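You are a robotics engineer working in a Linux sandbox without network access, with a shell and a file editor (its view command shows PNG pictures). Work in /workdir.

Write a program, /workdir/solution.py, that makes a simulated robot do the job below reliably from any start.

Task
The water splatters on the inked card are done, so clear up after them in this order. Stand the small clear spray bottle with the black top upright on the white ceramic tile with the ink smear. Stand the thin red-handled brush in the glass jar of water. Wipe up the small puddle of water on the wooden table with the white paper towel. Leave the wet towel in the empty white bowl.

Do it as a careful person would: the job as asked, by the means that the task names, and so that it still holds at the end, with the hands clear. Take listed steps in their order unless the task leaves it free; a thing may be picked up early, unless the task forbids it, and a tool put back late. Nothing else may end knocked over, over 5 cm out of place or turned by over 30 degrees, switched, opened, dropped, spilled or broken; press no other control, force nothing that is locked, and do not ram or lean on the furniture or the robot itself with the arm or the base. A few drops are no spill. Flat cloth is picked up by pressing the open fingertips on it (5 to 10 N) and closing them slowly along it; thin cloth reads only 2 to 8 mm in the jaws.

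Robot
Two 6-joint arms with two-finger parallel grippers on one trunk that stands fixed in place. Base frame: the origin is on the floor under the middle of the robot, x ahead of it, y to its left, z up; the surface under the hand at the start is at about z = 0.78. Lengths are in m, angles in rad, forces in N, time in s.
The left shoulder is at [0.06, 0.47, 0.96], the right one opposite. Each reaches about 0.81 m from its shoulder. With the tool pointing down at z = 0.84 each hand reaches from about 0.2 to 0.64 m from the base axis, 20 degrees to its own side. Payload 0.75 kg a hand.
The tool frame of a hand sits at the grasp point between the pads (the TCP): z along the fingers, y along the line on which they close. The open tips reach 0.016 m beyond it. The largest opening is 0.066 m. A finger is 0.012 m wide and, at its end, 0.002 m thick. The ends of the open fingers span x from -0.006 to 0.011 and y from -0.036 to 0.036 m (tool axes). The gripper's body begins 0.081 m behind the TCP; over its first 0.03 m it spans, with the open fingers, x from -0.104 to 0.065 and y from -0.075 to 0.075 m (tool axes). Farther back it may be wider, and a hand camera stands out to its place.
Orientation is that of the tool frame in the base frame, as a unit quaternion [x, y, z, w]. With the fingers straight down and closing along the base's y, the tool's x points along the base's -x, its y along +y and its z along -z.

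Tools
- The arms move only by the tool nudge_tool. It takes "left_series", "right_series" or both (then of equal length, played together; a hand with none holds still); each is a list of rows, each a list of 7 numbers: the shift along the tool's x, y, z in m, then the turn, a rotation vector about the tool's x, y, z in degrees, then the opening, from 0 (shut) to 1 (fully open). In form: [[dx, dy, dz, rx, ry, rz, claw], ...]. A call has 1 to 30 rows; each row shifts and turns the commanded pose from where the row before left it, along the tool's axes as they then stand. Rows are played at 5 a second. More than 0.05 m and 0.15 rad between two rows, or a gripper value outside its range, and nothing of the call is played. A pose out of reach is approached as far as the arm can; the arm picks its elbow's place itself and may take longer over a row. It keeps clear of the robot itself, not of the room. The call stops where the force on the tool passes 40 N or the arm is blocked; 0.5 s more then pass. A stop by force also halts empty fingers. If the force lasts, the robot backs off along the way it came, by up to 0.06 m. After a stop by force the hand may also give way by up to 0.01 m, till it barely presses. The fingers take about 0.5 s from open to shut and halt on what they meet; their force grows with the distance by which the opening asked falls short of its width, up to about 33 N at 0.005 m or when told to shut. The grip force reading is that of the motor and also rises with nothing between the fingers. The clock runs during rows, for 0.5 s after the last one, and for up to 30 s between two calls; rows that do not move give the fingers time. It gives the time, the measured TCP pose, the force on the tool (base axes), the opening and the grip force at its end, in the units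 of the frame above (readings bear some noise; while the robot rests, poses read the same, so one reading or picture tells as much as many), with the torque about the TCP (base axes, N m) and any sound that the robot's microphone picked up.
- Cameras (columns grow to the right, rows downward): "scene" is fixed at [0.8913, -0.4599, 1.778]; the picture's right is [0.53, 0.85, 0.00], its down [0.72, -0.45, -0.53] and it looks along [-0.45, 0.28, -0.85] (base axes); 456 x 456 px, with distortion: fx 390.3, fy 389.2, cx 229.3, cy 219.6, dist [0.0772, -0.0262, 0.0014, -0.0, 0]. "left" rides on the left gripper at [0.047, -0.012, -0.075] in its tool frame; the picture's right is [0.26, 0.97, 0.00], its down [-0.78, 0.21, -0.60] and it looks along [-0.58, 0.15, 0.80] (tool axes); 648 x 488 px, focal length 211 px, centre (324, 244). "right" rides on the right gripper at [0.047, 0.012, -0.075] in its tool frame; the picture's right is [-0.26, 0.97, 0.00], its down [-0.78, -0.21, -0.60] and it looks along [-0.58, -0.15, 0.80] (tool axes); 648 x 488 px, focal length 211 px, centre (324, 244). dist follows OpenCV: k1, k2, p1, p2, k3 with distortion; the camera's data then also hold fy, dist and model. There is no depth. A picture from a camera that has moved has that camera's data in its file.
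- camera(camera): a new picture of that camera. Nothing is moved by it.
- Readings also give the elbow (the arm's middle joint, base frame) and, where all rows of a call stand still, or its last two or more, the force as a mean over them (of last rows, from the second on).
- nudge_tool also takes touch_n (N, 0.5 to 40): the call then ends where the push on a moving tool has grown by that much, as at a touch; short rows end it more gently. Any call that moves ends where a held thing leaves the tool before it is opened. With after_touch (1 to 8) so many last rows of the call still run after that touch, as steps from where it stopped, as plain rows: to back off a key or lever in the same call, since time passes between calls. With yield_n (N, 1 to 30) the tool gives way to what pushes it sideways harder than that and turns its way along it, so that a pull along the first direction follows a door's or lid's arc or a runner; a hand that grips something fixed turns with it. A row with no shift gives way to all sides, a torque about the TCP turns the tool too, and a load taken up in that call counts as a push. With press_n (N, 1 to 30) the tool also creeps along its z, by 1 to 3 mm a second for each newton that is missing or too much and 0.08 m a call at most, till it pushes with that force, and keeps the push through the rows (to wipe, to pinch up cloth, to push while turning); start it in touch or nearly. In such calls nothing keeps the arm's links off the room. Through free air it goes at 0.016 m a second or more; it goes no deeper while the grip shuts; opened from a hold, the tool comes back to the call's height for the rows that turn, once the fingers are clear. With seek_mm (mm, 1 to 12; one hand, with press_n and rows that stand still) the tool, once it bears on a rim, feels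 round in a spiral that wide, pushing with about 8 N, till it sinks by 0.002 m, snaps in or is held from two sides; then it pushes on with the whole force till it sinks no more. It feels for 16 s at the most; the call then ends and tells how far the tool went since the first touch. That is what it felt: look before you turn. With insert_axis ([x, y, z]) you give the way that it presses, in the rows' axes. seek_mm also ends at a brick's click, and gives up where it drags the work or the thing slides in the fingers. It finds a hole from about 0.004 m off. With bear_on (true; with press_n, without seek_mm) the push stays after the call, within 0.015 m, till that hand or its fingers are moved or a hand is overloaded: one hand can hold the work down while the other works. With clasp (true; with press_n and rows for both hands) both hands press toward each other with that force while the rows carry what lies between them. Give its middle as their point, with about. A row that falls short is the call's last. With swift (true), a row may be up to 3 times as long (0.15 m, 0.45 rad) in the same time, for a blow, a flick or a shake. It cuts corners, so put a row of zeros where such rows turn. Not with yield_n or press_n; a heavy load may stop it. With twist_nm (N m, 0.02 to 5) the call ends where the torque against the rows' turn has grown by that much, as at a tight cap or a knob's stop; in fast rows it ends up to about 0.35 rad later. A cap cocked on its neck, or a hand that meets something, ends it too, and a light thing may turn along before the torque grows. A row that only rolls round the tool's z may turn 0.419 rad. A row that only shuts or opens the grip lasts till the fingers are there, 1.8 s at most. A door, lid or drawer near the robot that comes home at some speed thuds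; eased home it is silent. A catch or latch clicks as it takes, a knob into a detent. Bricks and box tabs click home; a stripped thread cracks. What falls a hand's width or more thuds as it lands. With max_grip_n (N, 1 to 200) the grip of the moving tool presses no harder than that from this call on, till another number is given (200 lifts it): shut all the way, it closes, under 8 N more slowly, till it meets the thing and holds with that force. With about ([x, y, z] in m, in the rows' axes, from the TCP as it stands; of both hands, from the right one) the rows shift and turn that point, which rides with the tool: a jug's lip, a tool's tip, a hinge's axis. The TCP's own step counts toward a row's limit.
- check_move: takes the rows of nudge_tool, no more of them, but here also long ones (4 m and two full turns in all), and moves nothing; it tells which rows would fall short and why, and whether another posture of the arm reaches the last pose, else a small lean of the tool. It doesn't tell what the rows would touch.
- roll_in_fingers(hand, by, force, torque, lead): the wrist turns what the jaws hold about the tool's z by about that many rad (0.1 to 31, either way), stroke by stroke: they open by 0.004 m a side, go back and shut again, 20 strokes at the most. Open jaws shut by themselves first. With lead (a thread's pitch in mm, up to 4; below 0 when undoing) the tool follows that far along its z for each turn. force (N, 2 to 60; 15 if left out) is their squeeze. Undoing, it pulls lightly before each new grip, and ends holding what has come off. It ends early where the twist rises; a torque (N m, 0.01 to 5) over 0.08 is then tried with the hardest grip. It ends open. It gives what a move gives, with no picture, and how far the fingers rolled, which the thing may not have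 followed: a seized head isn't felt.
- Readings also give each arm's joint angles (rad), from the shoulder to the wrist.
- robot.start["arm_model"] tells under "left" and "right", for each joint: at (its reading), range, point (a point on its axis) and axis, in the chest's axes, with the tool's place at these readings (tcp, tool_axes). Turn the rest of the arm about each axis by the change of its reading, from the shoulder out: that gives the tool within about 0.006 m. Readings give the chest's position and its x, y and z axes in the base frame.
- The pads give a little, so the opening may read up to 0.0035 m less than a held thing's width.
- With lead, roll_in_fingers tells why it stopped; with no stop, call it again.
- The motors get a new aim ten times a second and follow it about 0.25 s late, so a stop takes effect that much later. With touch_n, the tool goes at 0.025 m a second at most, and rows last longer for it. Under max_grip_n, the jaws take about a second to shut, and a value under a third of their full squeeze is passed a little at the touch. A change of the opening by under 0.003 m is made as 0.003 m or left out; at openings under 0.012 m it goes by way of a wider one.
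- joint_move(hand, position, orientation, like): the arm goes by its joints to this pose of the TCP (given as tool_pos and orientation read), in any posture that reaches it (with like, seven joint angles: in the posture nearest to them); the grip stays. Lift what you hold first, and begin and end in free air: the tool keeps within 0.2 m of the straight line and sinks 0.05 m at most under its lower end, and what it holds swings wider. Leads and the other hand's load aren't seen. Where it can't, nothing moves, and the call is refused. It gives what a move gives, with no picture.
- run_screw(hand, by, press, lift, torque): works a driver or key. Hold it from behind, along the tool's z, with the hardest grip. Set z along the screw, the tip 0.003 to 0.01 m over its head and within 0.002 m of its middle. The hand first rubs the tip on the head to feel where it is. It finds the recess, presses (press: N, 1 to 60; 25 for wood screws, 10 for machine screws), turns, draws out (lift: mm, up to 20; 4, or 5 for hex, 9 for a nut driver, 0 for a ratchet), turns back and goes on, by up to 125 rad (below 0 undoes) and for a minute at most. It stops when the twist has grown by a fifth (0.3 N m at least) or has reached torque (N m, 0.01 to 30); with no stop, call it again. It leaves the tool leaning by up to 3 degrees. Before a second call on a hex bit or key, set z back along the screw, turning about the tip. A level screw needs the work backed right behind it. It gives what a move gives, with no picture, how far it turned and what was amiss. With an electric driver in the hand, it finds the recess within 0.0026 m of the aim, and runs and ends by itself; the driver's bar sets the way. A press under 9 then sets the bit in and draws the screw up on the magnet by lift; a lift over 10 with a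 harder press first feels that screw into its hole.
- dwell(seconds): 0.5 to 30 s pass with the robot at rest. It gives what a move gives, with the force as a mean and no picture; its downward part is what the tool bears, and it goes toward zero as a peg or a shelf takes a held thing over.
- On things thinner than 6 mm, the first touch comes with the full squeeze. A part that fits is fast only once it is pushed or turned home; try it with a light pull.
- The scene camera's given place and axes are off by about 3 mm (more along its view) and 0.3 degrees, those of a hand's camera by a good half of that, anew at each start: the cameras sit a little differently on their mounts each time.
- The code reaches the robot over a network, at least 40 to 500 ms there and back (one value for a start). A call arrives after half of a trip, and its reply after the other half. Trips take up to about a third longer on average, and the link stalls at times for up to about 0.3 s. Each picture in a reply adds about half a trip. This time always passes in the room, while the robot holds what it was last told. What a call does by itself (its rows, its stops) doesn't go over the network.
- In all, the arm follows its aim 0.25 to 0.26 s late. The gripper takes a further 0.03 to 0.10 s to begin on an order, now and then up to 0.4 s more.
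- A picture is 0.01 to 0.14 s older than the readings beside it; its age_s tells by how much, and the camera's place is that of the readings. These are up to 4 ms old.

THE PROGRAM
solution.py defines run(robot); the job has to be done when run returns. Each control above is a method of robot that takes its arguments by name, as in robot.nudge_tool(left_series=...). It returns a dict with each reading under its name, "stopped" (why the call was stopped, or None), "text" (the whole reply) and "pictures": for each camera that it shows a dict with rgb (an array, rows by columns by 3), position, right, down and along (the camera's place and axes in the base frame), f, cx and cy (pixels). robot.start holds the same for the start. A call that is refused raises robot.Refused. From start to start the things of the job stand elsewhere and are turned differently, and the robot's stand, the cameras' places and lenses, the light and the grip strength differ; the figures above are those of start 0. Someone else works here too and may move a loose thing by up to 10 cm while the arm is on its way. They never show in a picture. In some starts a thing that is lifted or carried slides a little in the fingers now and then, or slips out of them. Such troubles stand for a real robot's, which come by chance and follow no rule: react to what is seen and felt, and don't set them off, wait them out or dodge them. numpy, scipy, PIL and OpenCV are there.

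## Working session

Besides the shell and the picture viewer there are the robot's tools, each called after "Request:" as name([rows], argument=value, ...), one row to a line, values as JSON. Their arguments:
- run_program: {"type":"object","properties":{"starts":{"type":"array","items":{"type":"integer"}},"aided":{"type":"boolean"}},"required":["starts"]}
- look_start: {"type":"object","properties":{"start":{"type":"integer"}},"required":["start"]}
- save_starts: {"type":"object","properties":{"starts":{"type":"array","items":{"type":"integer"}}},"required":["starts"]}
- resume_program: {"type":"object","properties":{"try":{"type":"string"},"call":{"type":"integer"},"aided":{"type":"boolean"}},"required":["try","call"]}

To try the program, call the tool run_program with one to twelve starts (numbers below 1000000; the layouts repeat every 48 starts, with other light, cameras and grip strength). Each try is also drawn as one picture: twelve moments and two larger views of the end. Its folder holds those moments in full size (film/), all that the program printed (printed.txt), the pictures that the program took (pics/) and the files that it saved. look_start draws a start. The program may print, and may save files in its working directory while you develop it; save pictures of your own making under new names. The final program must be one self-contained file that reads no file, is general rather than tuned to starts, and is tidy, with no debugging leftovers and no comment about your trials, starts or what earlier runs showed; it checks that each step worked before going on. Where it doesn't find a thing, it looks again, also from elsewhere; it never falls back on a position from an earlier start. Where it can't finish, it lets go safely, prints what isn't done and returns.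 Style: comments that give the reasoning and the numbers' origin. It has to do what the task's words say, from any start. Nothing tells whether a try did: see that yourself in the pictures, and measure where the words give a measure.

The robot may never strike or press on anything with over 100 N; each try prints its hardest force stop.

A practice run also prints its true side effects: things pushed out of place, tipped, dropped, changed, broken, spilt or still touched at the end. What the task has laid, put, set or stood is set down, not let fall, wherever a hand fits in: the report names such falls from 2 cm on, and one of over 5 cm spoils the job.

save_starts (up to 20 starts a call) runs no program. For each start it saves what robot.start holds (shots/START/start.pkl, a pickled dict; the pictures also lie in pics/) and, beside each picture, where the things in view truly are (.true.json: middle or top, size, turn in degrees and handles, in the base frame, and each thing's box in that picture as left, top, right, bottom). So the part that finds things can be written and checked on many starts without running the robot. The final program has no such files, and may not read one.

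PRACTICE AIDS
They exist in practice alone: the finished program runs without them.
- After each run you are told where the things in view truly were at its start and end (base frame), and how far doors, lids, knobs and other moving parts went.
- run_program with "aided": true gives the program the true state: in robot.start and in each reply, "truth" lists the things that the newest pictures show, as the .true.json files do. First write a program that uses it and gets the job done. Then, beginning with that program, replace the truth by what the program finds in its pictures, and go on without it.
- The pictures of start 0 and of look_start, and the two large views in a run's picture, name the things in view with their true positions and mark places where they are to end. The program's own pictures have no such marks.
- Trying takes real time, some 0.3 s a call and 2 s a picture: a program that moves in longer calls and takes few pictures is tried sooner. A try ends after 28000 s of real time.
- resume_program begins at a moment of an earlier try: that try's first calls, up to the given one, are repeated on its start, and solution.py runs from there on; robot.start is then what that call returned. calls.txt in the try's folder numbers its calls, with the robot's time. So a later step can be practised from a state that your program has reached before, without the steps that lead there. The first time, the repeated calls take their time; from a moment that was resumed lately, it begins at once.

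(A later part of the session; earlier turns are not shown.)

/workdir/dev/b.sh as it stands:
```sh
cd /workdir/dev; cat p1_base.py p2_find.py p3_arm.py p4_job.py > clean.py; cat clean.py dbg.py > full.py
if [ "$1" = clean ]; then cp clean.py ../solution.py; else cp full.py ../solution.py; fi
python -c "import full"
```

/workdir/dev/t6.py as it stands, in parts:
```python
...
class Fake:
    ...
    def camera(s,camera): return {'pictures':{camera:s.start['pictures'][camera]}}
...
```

View /workdir/dev/a.png

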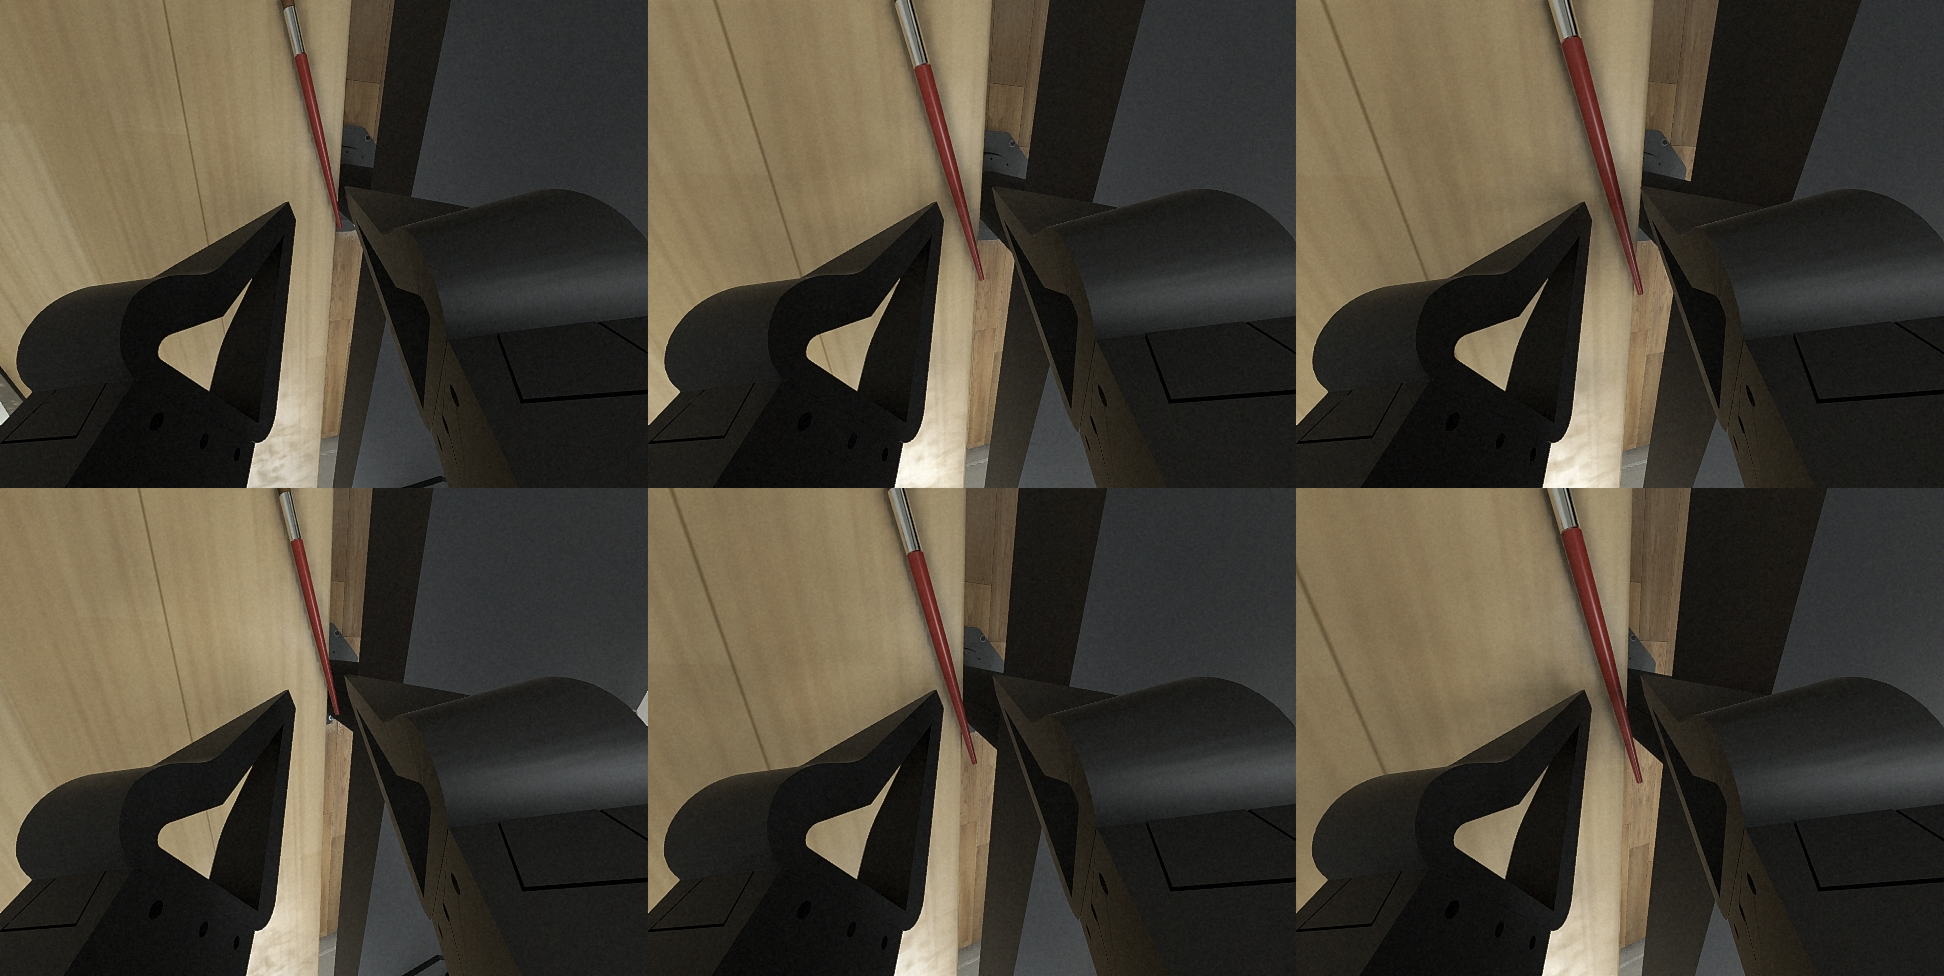

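```bash
cd /workdir; cat > solution.py <<'E'
import numpy as np
from scipy.spatial.transform import Rotation
def show(tag, r):
    A = Rotation.from_quat(r['right_orientation']).as_matrix()
    print(tag, r['right_tool_pos'], 'y', A[:,1].round(2), 'z', A[:,2].round(2), 'F', r['right_force'], 'open', r['right_opening'], r['stopped'])
    return A
def run(robot):
    A = show('start', robot.start)
    robot.camera(camera='right')
    r = robot.nudge_tool(right_series=[[0,0,0,0,0,0,0]]*2, press_n=3, insert_axis=(-A[2]).tolist(), max_grip_n=200)
    show('shut', r)
    robot.camera(camera='right')
    show('dwell', robot.dwell(seconds=0.5))
E
```

```text
(no output)
```

Request:
resume_program(try="030_start664", call=72)

```text
start 664: the program ran to its end; ended at 152 s after 4 calls; force stops 0; side effects: round brush is still touched; picture: runs/031_start664/film.png
truly, at the start (base frame, m): mister bottle middle [0.42, 0.05, 0.831], turned -90.0 degrees; palette tile middle [0.618, -0.03, 0.783], turned -113.0 degrees; round brush middle [0.233, -0.133, 0.784], turned -73.0 degrees; water jar middle [0.437, -0.186, 0.823], turned -83.0 degrees; paper towel middle [0.62, 0.146, 0.784], its own corners [[0.525, 0.224, 0.785], [0.512, 0.087, 0.784], [0.716, 0.068, 0.785], [0.729, 0.205, 0.787]], 100% lying open; water dish middle [0.336, 0.57, 0.803], turned 125.0 degrees; spray button middle [0.42, 0.05, 0.904], slid to -0.0 (shut 0.0, open 0.006); spray top middle [0.42, 0.05, 0.843], turned -90.0 degrees; heat tool switch middle [0.65, -0.18, 0.834], slid to 0.0 (shut 0.0, open 0.012)
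truly, at the end (base frame, m): mister bottle middle [0.622, -0.025, 0.838], turned -72.0 degrees; palette tile middle [0.618, -0.03, 0.783], turned -113.0 degrees; round brush middle [0.234, -0.132, 0.784], turned -74.0 degrees; water jar middle [0.437, -0.186, 0.823], turned -83.0 degrees; paper towel middle [0.62, 0.146, 0.784], its own corners [[0.525, 0.224, 0.785], [0.512, 0.087, 0.784], [0.716, 0.068, 0.785], [0.729, 0.205, 0.787]], 100% lying open; water dish middle [0.336, 0.57, 0.803], turned 125.0 degrees; spray top middle [0.622, -0.025, 0.85], turned -72.0 degrees; spray button middle [0.622, -0.025, 0.911], slid to -0.0 (shut 0.0, open 0.006); heat tool switch middle [0.65, -0.18, 0.834], slid to 0.0 (shut 0.0, open 0.012); heat tool middle [0.687, -0.18, 0.805], turned -90.0 degrees
truly, parts that move: spray button slides from 0 (shut) to 6 (open) mm: -0 at the start, -0 to -0 on the way, -0 at the end; heat tool switch slides from 0 (shut) to 12 (open) mm: 0 at the start, 0 to 0 on the way, 0 at the end; embossing press lever turns from -18 (shut) to 0 (open) degrees: -18 at the start, -18 to -18 on the way, -18 at the end
start [0.2313, -0.1062, 0.7973] y [-0.94 -0.2   0.27] z [-0.21 -0.25 -0.94] F [5.0, 10.8, 11.6] open 0.007 None
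shut [0.2311, -0.1063, 0.7973] y [-0.94 -0.2   0.27] z [-0.21 -0.25 -0.94] F [5.9, 9.7, 9.9] open 0.007 None
dwell [0.231, -0.1064, 0.7973] y [-0.94 -0.2   0.27] z [-0.21 -0.25 -0.94] F [4.8, 8.9, 8.5] open 0.007 None
```

```bash
cd /workdir/dev; sh b.sh clean; ls ../runs | tail -2; ls ../runs/031*/pics
```

```text
030_start670
031_start664
090_right.json
090_right.png
093_right.json
093_right.png
```

```bash
cd /workdir; cat > solution.py <<'E'
import numpy as np
from scipy.spatial.transform import Rotation
def show(tag, r):
    A = Rotation.from_quat(r['right_orientation']).as_matrix()
    print(tag, r['right_tool_pos'], 'y', A[:,1].round(2), 'z', A[:,2].round(2), 'F', r['right_force'], r['right_torque'], 'open', r['right_opening'], r['right_joint angles'], r['stopped'])
    return A
def run(robot):
    A = show('start', robot.start)
    print(robot.start['text'][:600])
    robot.camera(camera='right'); robot.camera(camera='scene')
E
```

```text
(no output)
```

Request:
resume_program(try="030_start664", call=73)

```text
start 664: the program ran to its end; ended at 151 s after 2 calls; force stops 1, the hardest at 40 N; side effects: none; picture: runs/032_start664/film.png
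truly, at the start (base frame, m): mister bottle middle [0.42, 0.05, 0.831], turned -90.0 degrees; palette tile middle [0.618, -0.03, 0.783], turned -113.0 degrees; round brush middle [0.233, -0.133, 0.784], turned -73.0 degrees; water jar middle [0.437, -0.186, 0.823], turned -83.0 degrees; paper towel middle [0.62, 0.146, 0.784], its own corners [[0.525, 0.224, 0.785], [0.512, 0.087, 0.784], [0.716, 0.068, 0.785], [0.729, 0.205, 0.787]], 100% lying open; water dish middle [0.336, 0.57, 0.803], turned 125.0 degrees; spray button middle [0.42, 0.05, 0.904], slid to -0.0 (shut 0.0, open 0.006); spray top middle [0.42, 0.05, 0.843], turned -90.0 degrees; heat tool switch middle [0.65, -0.18, 0.834], slid to 0.0 (shut 0.0, open 0.012)
truly, at the end (base frame, m): mister bottle middle [0.622, -0.025, 0.838], turned -72.0 degrees; palette tile middle [0.618, -0.03, 0.783], turned -113.0 degrees; round brush middle [0.226, -0.135, 0.784], turned -73.0 degrees; water jar middle [0.437, -0.186, 0.823], turned -83.0 degrees; paper towel middle [0.62, 0.146, 0.784], its own corners [[0.525, 0.224, 0.785], [0.512, 0.087, 0.784], [0.716, 0.068, 0.785], [0.729, 0.205, 0.787]], 100% lying open; water dish middle [0.336, 0.57, 0.803], turned 125.0 degrees; spray top middle [0.622, -0.025, 0.85], turned -72.0 degrees; spray button middle [0.622, -0.025, 0.911], slid to -0.0 (shut 0.0, open 0.006); heat tool switch middle [0.65, -0.18, 0.834], slid to 0.0 (shut 0.0, open 0.012); heat tool middle [0.687, -0.18, 0.805], turned -90.0 degrees
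truly, parts that move: spray button slides from 0 (shut) to 6 (open) mm: -0 at the start, -0 to -0 on the way, -0 at the end; heat tool switch slides from 0 (shut) to 12 (open) mm: 0 at the start, 0 to 0 on the way, 0 at the end
start [0.2319, -0.1055, 0.804] y [-0.94 -0.2   0.26] z [-0.21 -0.24 -0.95] F [0.8, -0.7, 2.8] [-0.3, 0.17, 0.05] open 0.0 [1.094, 0.62, 0.0, 1.58, 0.077, 1.262, -0.752] stopped in row 1 (right hand): the force on the tool passed its limit at 40 N (the readings are from after the stop); the commanded pose is now the measured one
clock: 150.5
left_tool_pos: [0.1673, 0.2688, 1.0346]
left_orientation: [0.368, 0.93, 0.01, 0.02]
left_force: [0.2, 0.7, 0.1]
left_torque: [0.01, 0.13, -0.02]
left_opening: 0.0661
left_gripper_force: 0.0
left_joint angles: [1.117, -0.442, 0.0, 2.087, -0.042, 1.482, 0.367]
left_elbow: [0.0272, 0.537, 1.2571]
right_tool_pos: [0.2319, -0.1055, 0.804]
right_orientation: [0.776, -0.609, -0.007, 0.163]
right_force: [0.8, -0.7, 2.8]
right_torque: [-0.3, 0.17, 0.05]
right_opening: 0.0
right_gripper_force: 17.2
right_joint angles: [1.094, 0.62, 0.0, 1.58, 0.077, 1.262, -0.752]
right_elbow: [0.162, -0.27
```

```bash
cd /workdir/dev; sh b.sh clean; ls ../runs | tail -2; ls ../runs/032*/pics
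```

```text
031_start664
032_start664
092_right.json
092_right.png
093_scene.json
093_scene.png
```

```bash
cd /workdir/runs; for d in 025_* 026_* 027_*; do echo "== $d"; grep -A1 -E "jaws \(0.0, 1\)" $d/printed.txt | sed -E 's/q\[[^]]*\]//; s/\{[^}]*\}//' | grep -v '^--' | cut -c1-110; done | head -150
```

```text
== 025_start163
#68 147s r jaws (0.0, 1)  [ 0.425 -0.312  0.793]  F[-6 -1  8] o0.0071
#69 149s r move [ 0.425 -0.312  0.853] err [1 0 0] 0.5 lean 25  F[  0   2 -10] o0.0071
== 025_start165
#65 152s r jaws (0.0, 1)  [ 0.238 -0.186  0.799]  F[2 0 7] o0.0066
#66 154s r move [ 0.238 -0.186  0.859] err [ 1 -1 -1] 0.4 lean 26  F[-2 -3 -9] o0.0066
== 025_start166
#66 138s r jaws (0.0, 1)  [ 0.36  -0.454  0.794]  F[ 4 -2 11] o0.0067
#67 140s r move [ 0.362 -0.454  0.854] err [ 1 -2  0] 0.7 lean 25  F[ -3   1 -10] o0.0067
== 025_start168
#65 161s r jaws (0.0, 1)  [ 0.424 -0.425  0.794]  F[ 3 -1 11] o0.0065
#66 163s r move [ 0.424 -0.425  0.854] err [ 0 -1 -2] 0.3 lean 26  F[-3  0 -9] o0.0065
== 025_start169
#68 159s r jaws (0.0, 1)  [ 0.292 -0.397  0.795]  F[-1 -1 12] o0.0065
#69 162s r move [ 0.328 -0.397  0.855] err [ 0  0 -2] 0.7 lean 20  F[  0  -1 -13] o0.0065
== 025_start170
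#65 140s r jaws (0.0, 1)  [ 0.416 -0.152  0.795]  F[-6 -4  9] o0.0066
#66 142s r move [ 0.416 -0.152  0.855] err [ 0  0 -1] 0.2 lean 11  F[-3 -3 -8] o0.0066
== 025_start172
#69 158s r jaws (0.0, 1)  [ 0.358 -0.393  0.794]  F[-5 -1  8] o0.0069
#70 160s r move [ 0.358 -0.393  0.854] err [-1  0 -2] 0.6 lean 19  F[  0  -1 -12] o0.0069
== 025_start173
#66 140s r jaws (0.0, 1)  [ 0.24  -0.16   0.795]  F[-1 -2  9] o0.0066
#67 143s r move [ 0.332 -0.16   0.855] err [ 1 -1 -1] 0.3 lean 24  F[-12  -9   1] o0.0066
== 025_start174
#84 176s r jaws (0.0, 1)  [ 0.257 -0.387  0.793]  F[-3  0  9] o0.0066
#85 178s r move [ 0.308 -0.387  0.853] err [-1  1  0] 0.2 lean 20  F[ -1  -2 -11] o0.0066
== 025_start175
#67 147s r jaws (0.0, 1)  [ 0.253 -0.469  0.795]  F[ 0 -2  8] o0.0068
#68 150s r move [ 0.336 -0.469  0.855] err [2 0 0] 0.2 lean 32  F[-11   4   1] o0.0067
== 025_start196
#65 140s r jaws (0.0, 1)  [ 0.231 -0.294  0.803]  F[-5 -6  8] o0.0066
#66 143s r move [ 0.32  -0.294  0.863] err [-18  -6 -11] 0.8 lean 34  F[-2  1  1] o0.0000
#85 174s r jaws (0.0, 1)  [ 0.266 -0.302  0.801]  F[-2  5 10] o0.0068
#86 176s r move [ 0.318 -0.302  0.861] err [ 5 -1  3] 0.5 lean 18  F[-1 -1 -9] o0.0068
== 025_start202
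#69 160s r jaws (0.0, 1)  [ 0.228 -0.147  0.794]  F[ 0  0 11] o0.0066
#70 162s r move [ 0.23  -0.147  0.854] err [ 0  0 -1] 0.5 lean 24  F[-1  0 -8] o0.0066
== 026_start213
#75 190s r jaws (0.0, 1)  [ 0.243 -0.186  0.802]  F[ 1 -2 10] o0.0065
#76 191s r move [ 0.243 -0.186  0.81 ] err [-3 -2 -2] 1.0 lean 26  F[ -2   0 -10] o0.0065
#96 234s r jaws (0.0, 1)  [ 0.297 -0.22   0.801]  F[-1 -2 10] o0.0065
#97 236s r move [ 0.297 -0.22   0.861] err [-1  2  1] 0.5 lean 20  F[-1 -2 -9] o0.0065
== 026_start215
#80 165s r jaws (0.0, 1)  [ 0.323 -0.447  0.794]  F[1 3 9] o0.0067
#81 166s r move [ 0.323 -0.447  0.802] err [-3 -2 -1] 0.8 lean 24  F[ -2   0 -10] o0.0067
#107 206s r jaws (0.0, 1)  [ 0.308 -0.345  0.792]  F[3 2 8] o0.0067
#108 208s r move [ 0.308 -0.345  0.852] err [ 0  1 -1] 0.4 lean 32  F[-4 -2 -9] o0.0067
== 026_start221
#77 165s r jaws (0.0, 1)  [ 0.304 -0.213  0.791]  F[-2  2  6] o0.0067
#78 167s r move [ 0.304 -0.213  0.851] err [ 4 -3 -1] 0.4 lean 18  F[  0   0 -10] o0.0067
== 026_start223
#67 144s r jaws (0.0, 1)  [ 0.256 -0.469  0.796]  F[-1  1 10] o0.0069
#68 144s r move [ 0.256 -0.469  0.804] err [-2  0 -1] 0.7 lean 32  F[  3  -2 -12] o0.0069
#89 181s r jaws (0.0, 1)  [ 0.316 -0.47   0.796]  F[-2 -1 12] o0.0066
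#90 182s r move [ 0.316 -0.47   0.856] err [ 0 -1 -1] 0.3 lean 25  F[  0  -1 -10] o0.0066
== 026_start224
#64 138s r jaws (0.0, 1)  [ 0.352 -0.467  0.798]  F[-1 -2 15] o0.0067
#65 140s r move [ 0.352 -0.467  0.858] err [ 0  2 -1] 0.7 lean 12  F[ -1  -1 -12] o0.0064
== 026_start225
#66 144s r jaws (0.0, 1)  [ 0.381 -0.398  0.796]  F[ 2 -2 13] o0.0070
#67 146s r move [ 0.381 -0.398  0.856] err [-1 -1 -2] 0.4 lean 25  F[ -2   0 -11] o0.0070
== 026_start232
#68 174s r jaws (0.0, 1)  [ 0.233 -0.106  0.798]  F[2 2 9] o0.0067
#69 175s r move [ 0.233 -0.106  0.806] err [-2 -5 -5] 1.5 lean 20  F[-1 -1 -9] o0.0067
#94 223s r jaws (0.0, 1)  [ 0.289 -0.11   0.796]  F[ -7 -12  10] o0.0067
#95 226s r move [ 0.289 -0.11   0.856] err [-1 -1 -4] 0.7 lean 25  F[-1 -2 -9] o0.0067
== 026_start233
#67 147s r jaws (0.0, 1)  [ 0.239 -0.352  0.798]  F[ 1  1 10] o0.0066
#68 148s r move [ 0.239 -0.352  0.806] err [-2 -1 -1] 0.7 lean 24  F[ 0  0 -9] o0.0066
#91 186s r jaws (0.0, 1)  [ 0.296 -0.355  0.796]  F[-1  0  9] o0.0066
#92 188s r move [ 0.296 -0.355  0.856] err [1 1 0] 0.1 lean 25  F[-2 -1 -9] o0.0066
== 026_start236
#67 152s r jaws (0.0, 1)  [ 0.339 -0.399  0.798]  F[4 1 9] o0.0067
#68 153s r move [ 0.339 -0.399  0.806] err [-3 -1 -1] 0.8 lean 19  F[ 0  0 -8] o0.0067
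#91 191s r jaws (0.0, 1)  [ 0.357 -0.455  0.796]  F[ 9  1 10] o0.0067
#92 194s r move [ 0.357 -0.455  0.856] err [ 0  0 -1] 0.1 lean 25  F[-3  0 -9] o0.0067
== 026_start244
#72 153s r jaws (0.0, 1)  [ 0.229 -0.284  0.798]  F[-2 -3 11] o0.0066
#73 154s r move [ 0.229 -0.284  0.806] err [ 0  0 -2] 0.0 lean 30  F[  4   4 -10] o0.0066
#98 193s r jaws (0.0, 1)  [ 0.302 -0.284  0.797]  F[1 2 9] o0.0066
#99 195s r move [ 0.302 -0.284  0.857] err [0 1 0] 0.5 lean 25  F[-1  0 -9] o0.0066
== 026_start246
#67 138s r jaws (0.0, 1)  [ 0.358 -0.136  0.793]  F[-2 -3 11] o0.0066
#68 139s r move [ 0.358 -0.136  0.801] err [-1 -3 -6] 1.2 lean 29  F[  4   3 -10] o0.0066
#91 173s r jaws (0.0, 1)  [ 0.354 -0.152  0.792]  F[-4 -4  8] o0.0066
#92 175s r move [ 0.354 -0.152  0.852] err [ 0 -1 -3] 0.3 lean 25  F[ -2  -1 -10] o0.0066
== 026_start250
#85 173s r jaws (0.0, 1)  [ 0.232 -0.135  0.797]  F[1 2 9] o0.0068
#86 174s r move [ 0.232 -0.135  0.805] err [ 0 -1  0] 0.1 lean 23  F[ 5 12 -7] o0.0068
#107 210s r jaws (0.0, 1)  [ 0.263 -0.246  0.795]  F[-1  0  8] o0.0068
#108 212s r move [ 0.263 -0.246  0.855] err [2 1 0] 0.6 lean 18  F[ -1  -1 -10] o0.0068
== 027_start154
#116 207s r jaws (0.0, 1)  [ 0.224 -0.143  0.796]  F[-4 -8  8] o0.0068
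#117 208s r move [ 0.224 -0.143  0.804] err [-1 -1 -4] 0.6 lean 24  F[-2 -2 -9] o0.0068
#140 244s r jaws (0.0, 1)  [ 0.256 -0.24   0.794]  F[-1  4  7] o0.0068
#141 246s r move [ 0.256 -0.24   0.854] err [1 1 2] 0.3 lean 18  F[ -1   0 -10] o0.0068
== 027_start210
#71 151s r jaws (0.0, 1)  [ 0.312 -0.14   0.793]  F[-2  0 10] o0.0066
#72 153s r move [ 0.312 -0.14   0.853] err [0 1 0] 0.7 lean 25  F[ 0 -2 -9] o0.0066
== 027_start244
#68 143s r jaws (0.0, 1)  [ 0.229 -0.286  0.798]  F[ 2  1 11] o0.0066
#69 144s r move [ 0.229 -0.286  0.806] err [ 0  0 -2] 0.2 lean 24  F[ 4  5 -9] o0.0066
#94 183s r jaws (0.0, 1)  [ 0.301 -0.285  0.797]  F[ 3  6 10] o0.0066
#95 185s r move [ 0.301 -0.285  0.857] err [0 1 1] 0.4 lean 25  F[-2 -1 -9] o0.0066
== 027_start256
#69 148s r jaws (0.0, 1)  [ 0.253 -0.256  0.795]  F[1 1 6] o0.0068
#70 150s r move [ 0.253 -0.256  0.855] err [ 0  0 -1] 0.6 lean 18  F[ -2  -2 -12] o0.0068
== 027_start262
#68 139s r jaws (0.0, 1)  [ 0.368 -0.453  0.791]  F[ 6 -4 10] o0.0070
#69 141s r move [ 0.368 -0.453  0.851] err [ 0  0 -2] 0.6 lean 25  F[ -2   1 -10] o0.0070
== 027_start268
#73 163s r jaws (0.0, 1)  [ 0.351 -0.391  0.792]  F[ 2 -1  8] o0.0066
#74 165s r move [ 0.351 -0.391  0.852] err [-1  0 -1] 0.5 lean 20  F[ -1  -1 -12] o0.0066
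== 027_start274
#67 136s r jaws (0.0, 1)  [ 0.327 -0.388  0.797]  F[0 1 7] o0.0070
#68 138s r move [ 0.327 -0.388  0.857] err [2 0 1] 0.2 lean 3  F[ -1  -1 -10] o0.0070
== 027_start280
#70 146s r jaws (0.0, 1)  [ 0.234 -0.105  0.798]  F[-4 -7  9] o0.0065
#71 147s r move [ 0.234 -0.105  0.806] err [-1 -1 -6] 0.4 lean 30  F[10 18 -8] o0.0067
#95 186s r jaws (0.0, 1)  [ 0.291 -0.111  0.796]  F[-2 -3 10] o0.0067
#96 187s r move [ 0.291 -0.111  0.856] err [-1  1 -3] 0.5 lean 25  F[ 0  1 -8] o0.0067
== 027_start286
#87 181s r jaws (0.0, 1)  [ 0.312 -0.101  0.795]  F[ 2  2 11] o0.0067
#88 183s r move [ 0.312 -0.101  0.855] err [ 1 -2  0] 0.5 lean 10  F[-2 -3 -9] o0.0067
== 027_start292
#81 157s r jaws (0.0, 1)  [ 0.3   -0.292  0.796]  F[ 2  6 10] o0.0067
#82 159s r move [ 0.3   -0.292  0.856] err [1 1 0] 0.4 lean 25  F[-2 -2 -8] o0.0067
== 027_start298
#69 149s r jaws (0.0, 1)  [ 0.222 -0.141  0.797]  F[-2 -5 10] o0.0065
#70 150s r move [ 0.222 -0.141  0.805] err [-1 -2 -3] 1.0 lean 25  F[-1 -1 -9] o0.0065
#91 186s r jaws (0.0, 1)  [ 0.256 -0.237  0.795]  F[-3  1  9] o0.0065
#92 188s r move [ 0.256 -0.237  0.855] err [-2 -2  0] 0.5 lean 18  F[ -1   0 -10] o0.0065
== 027_start304
#68 157s r jaws (0.0, 1)  [ 0.254 -0.244  0.792]  F[-1  0 10] o0.0070
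#69 160s r move [ 0.254 -0.244  0.852] err [ 0  1 -1] 0.6 lean 18  F[ -1  -2 -12] o0.0070
```

```bash
cd /workdir/dev; python - <<'E'
import cv2,numpy as np
ims=[cv2.resize(cv2.imread(n)[90:330,200:440],None,fx=3,fy=3,interpolation=cv2.INTER_CUBIC) for n in ('../runs/031_start664/pics/090_right.png','../runs/032_start664/pics/092_right.png')]
cv2.imwrite('a.png',(255*(np.hstack(ims)/255.)**0.7).astype(np.uint8))
E
```

```text
(no output)
```

View /workdir/dev/a.png

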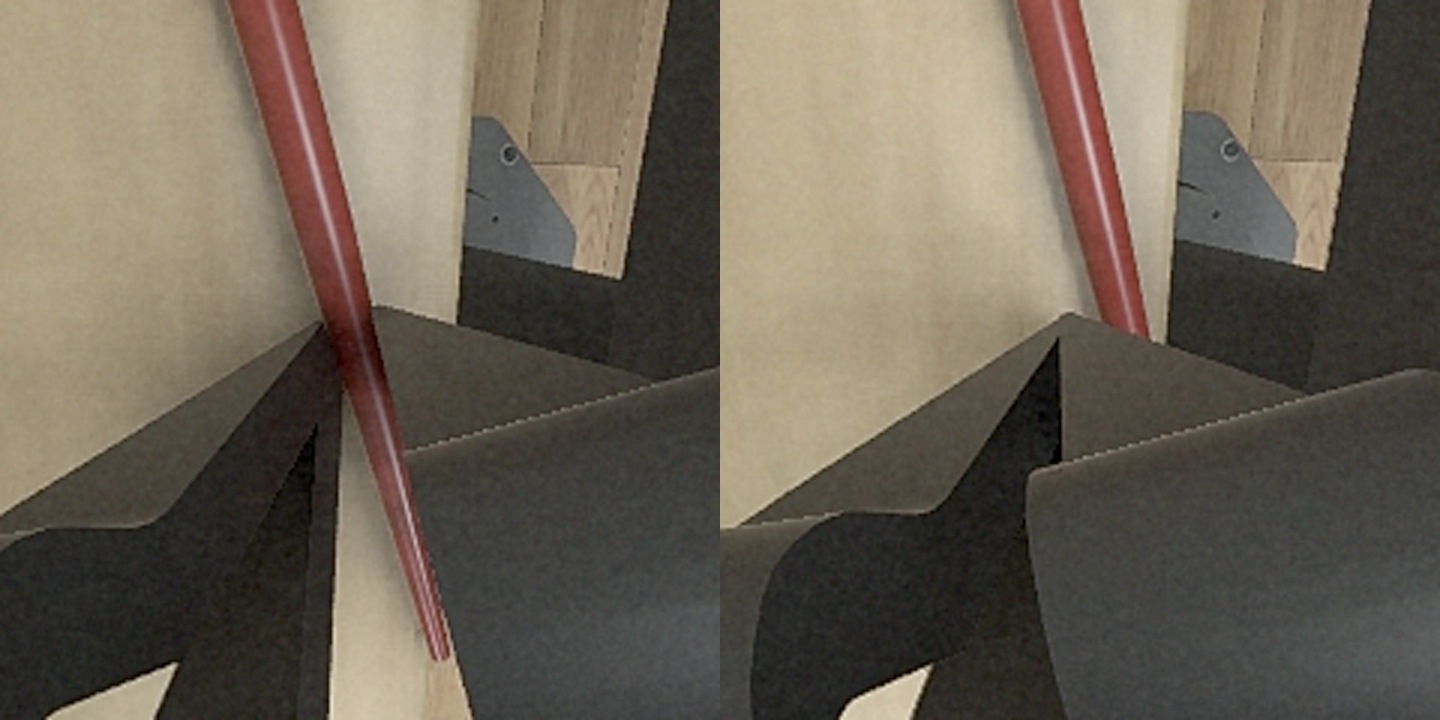

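```bash
cd /workdir; cmp solution.py runs/030_start664/solution.py && echo same
```

```text
same
```

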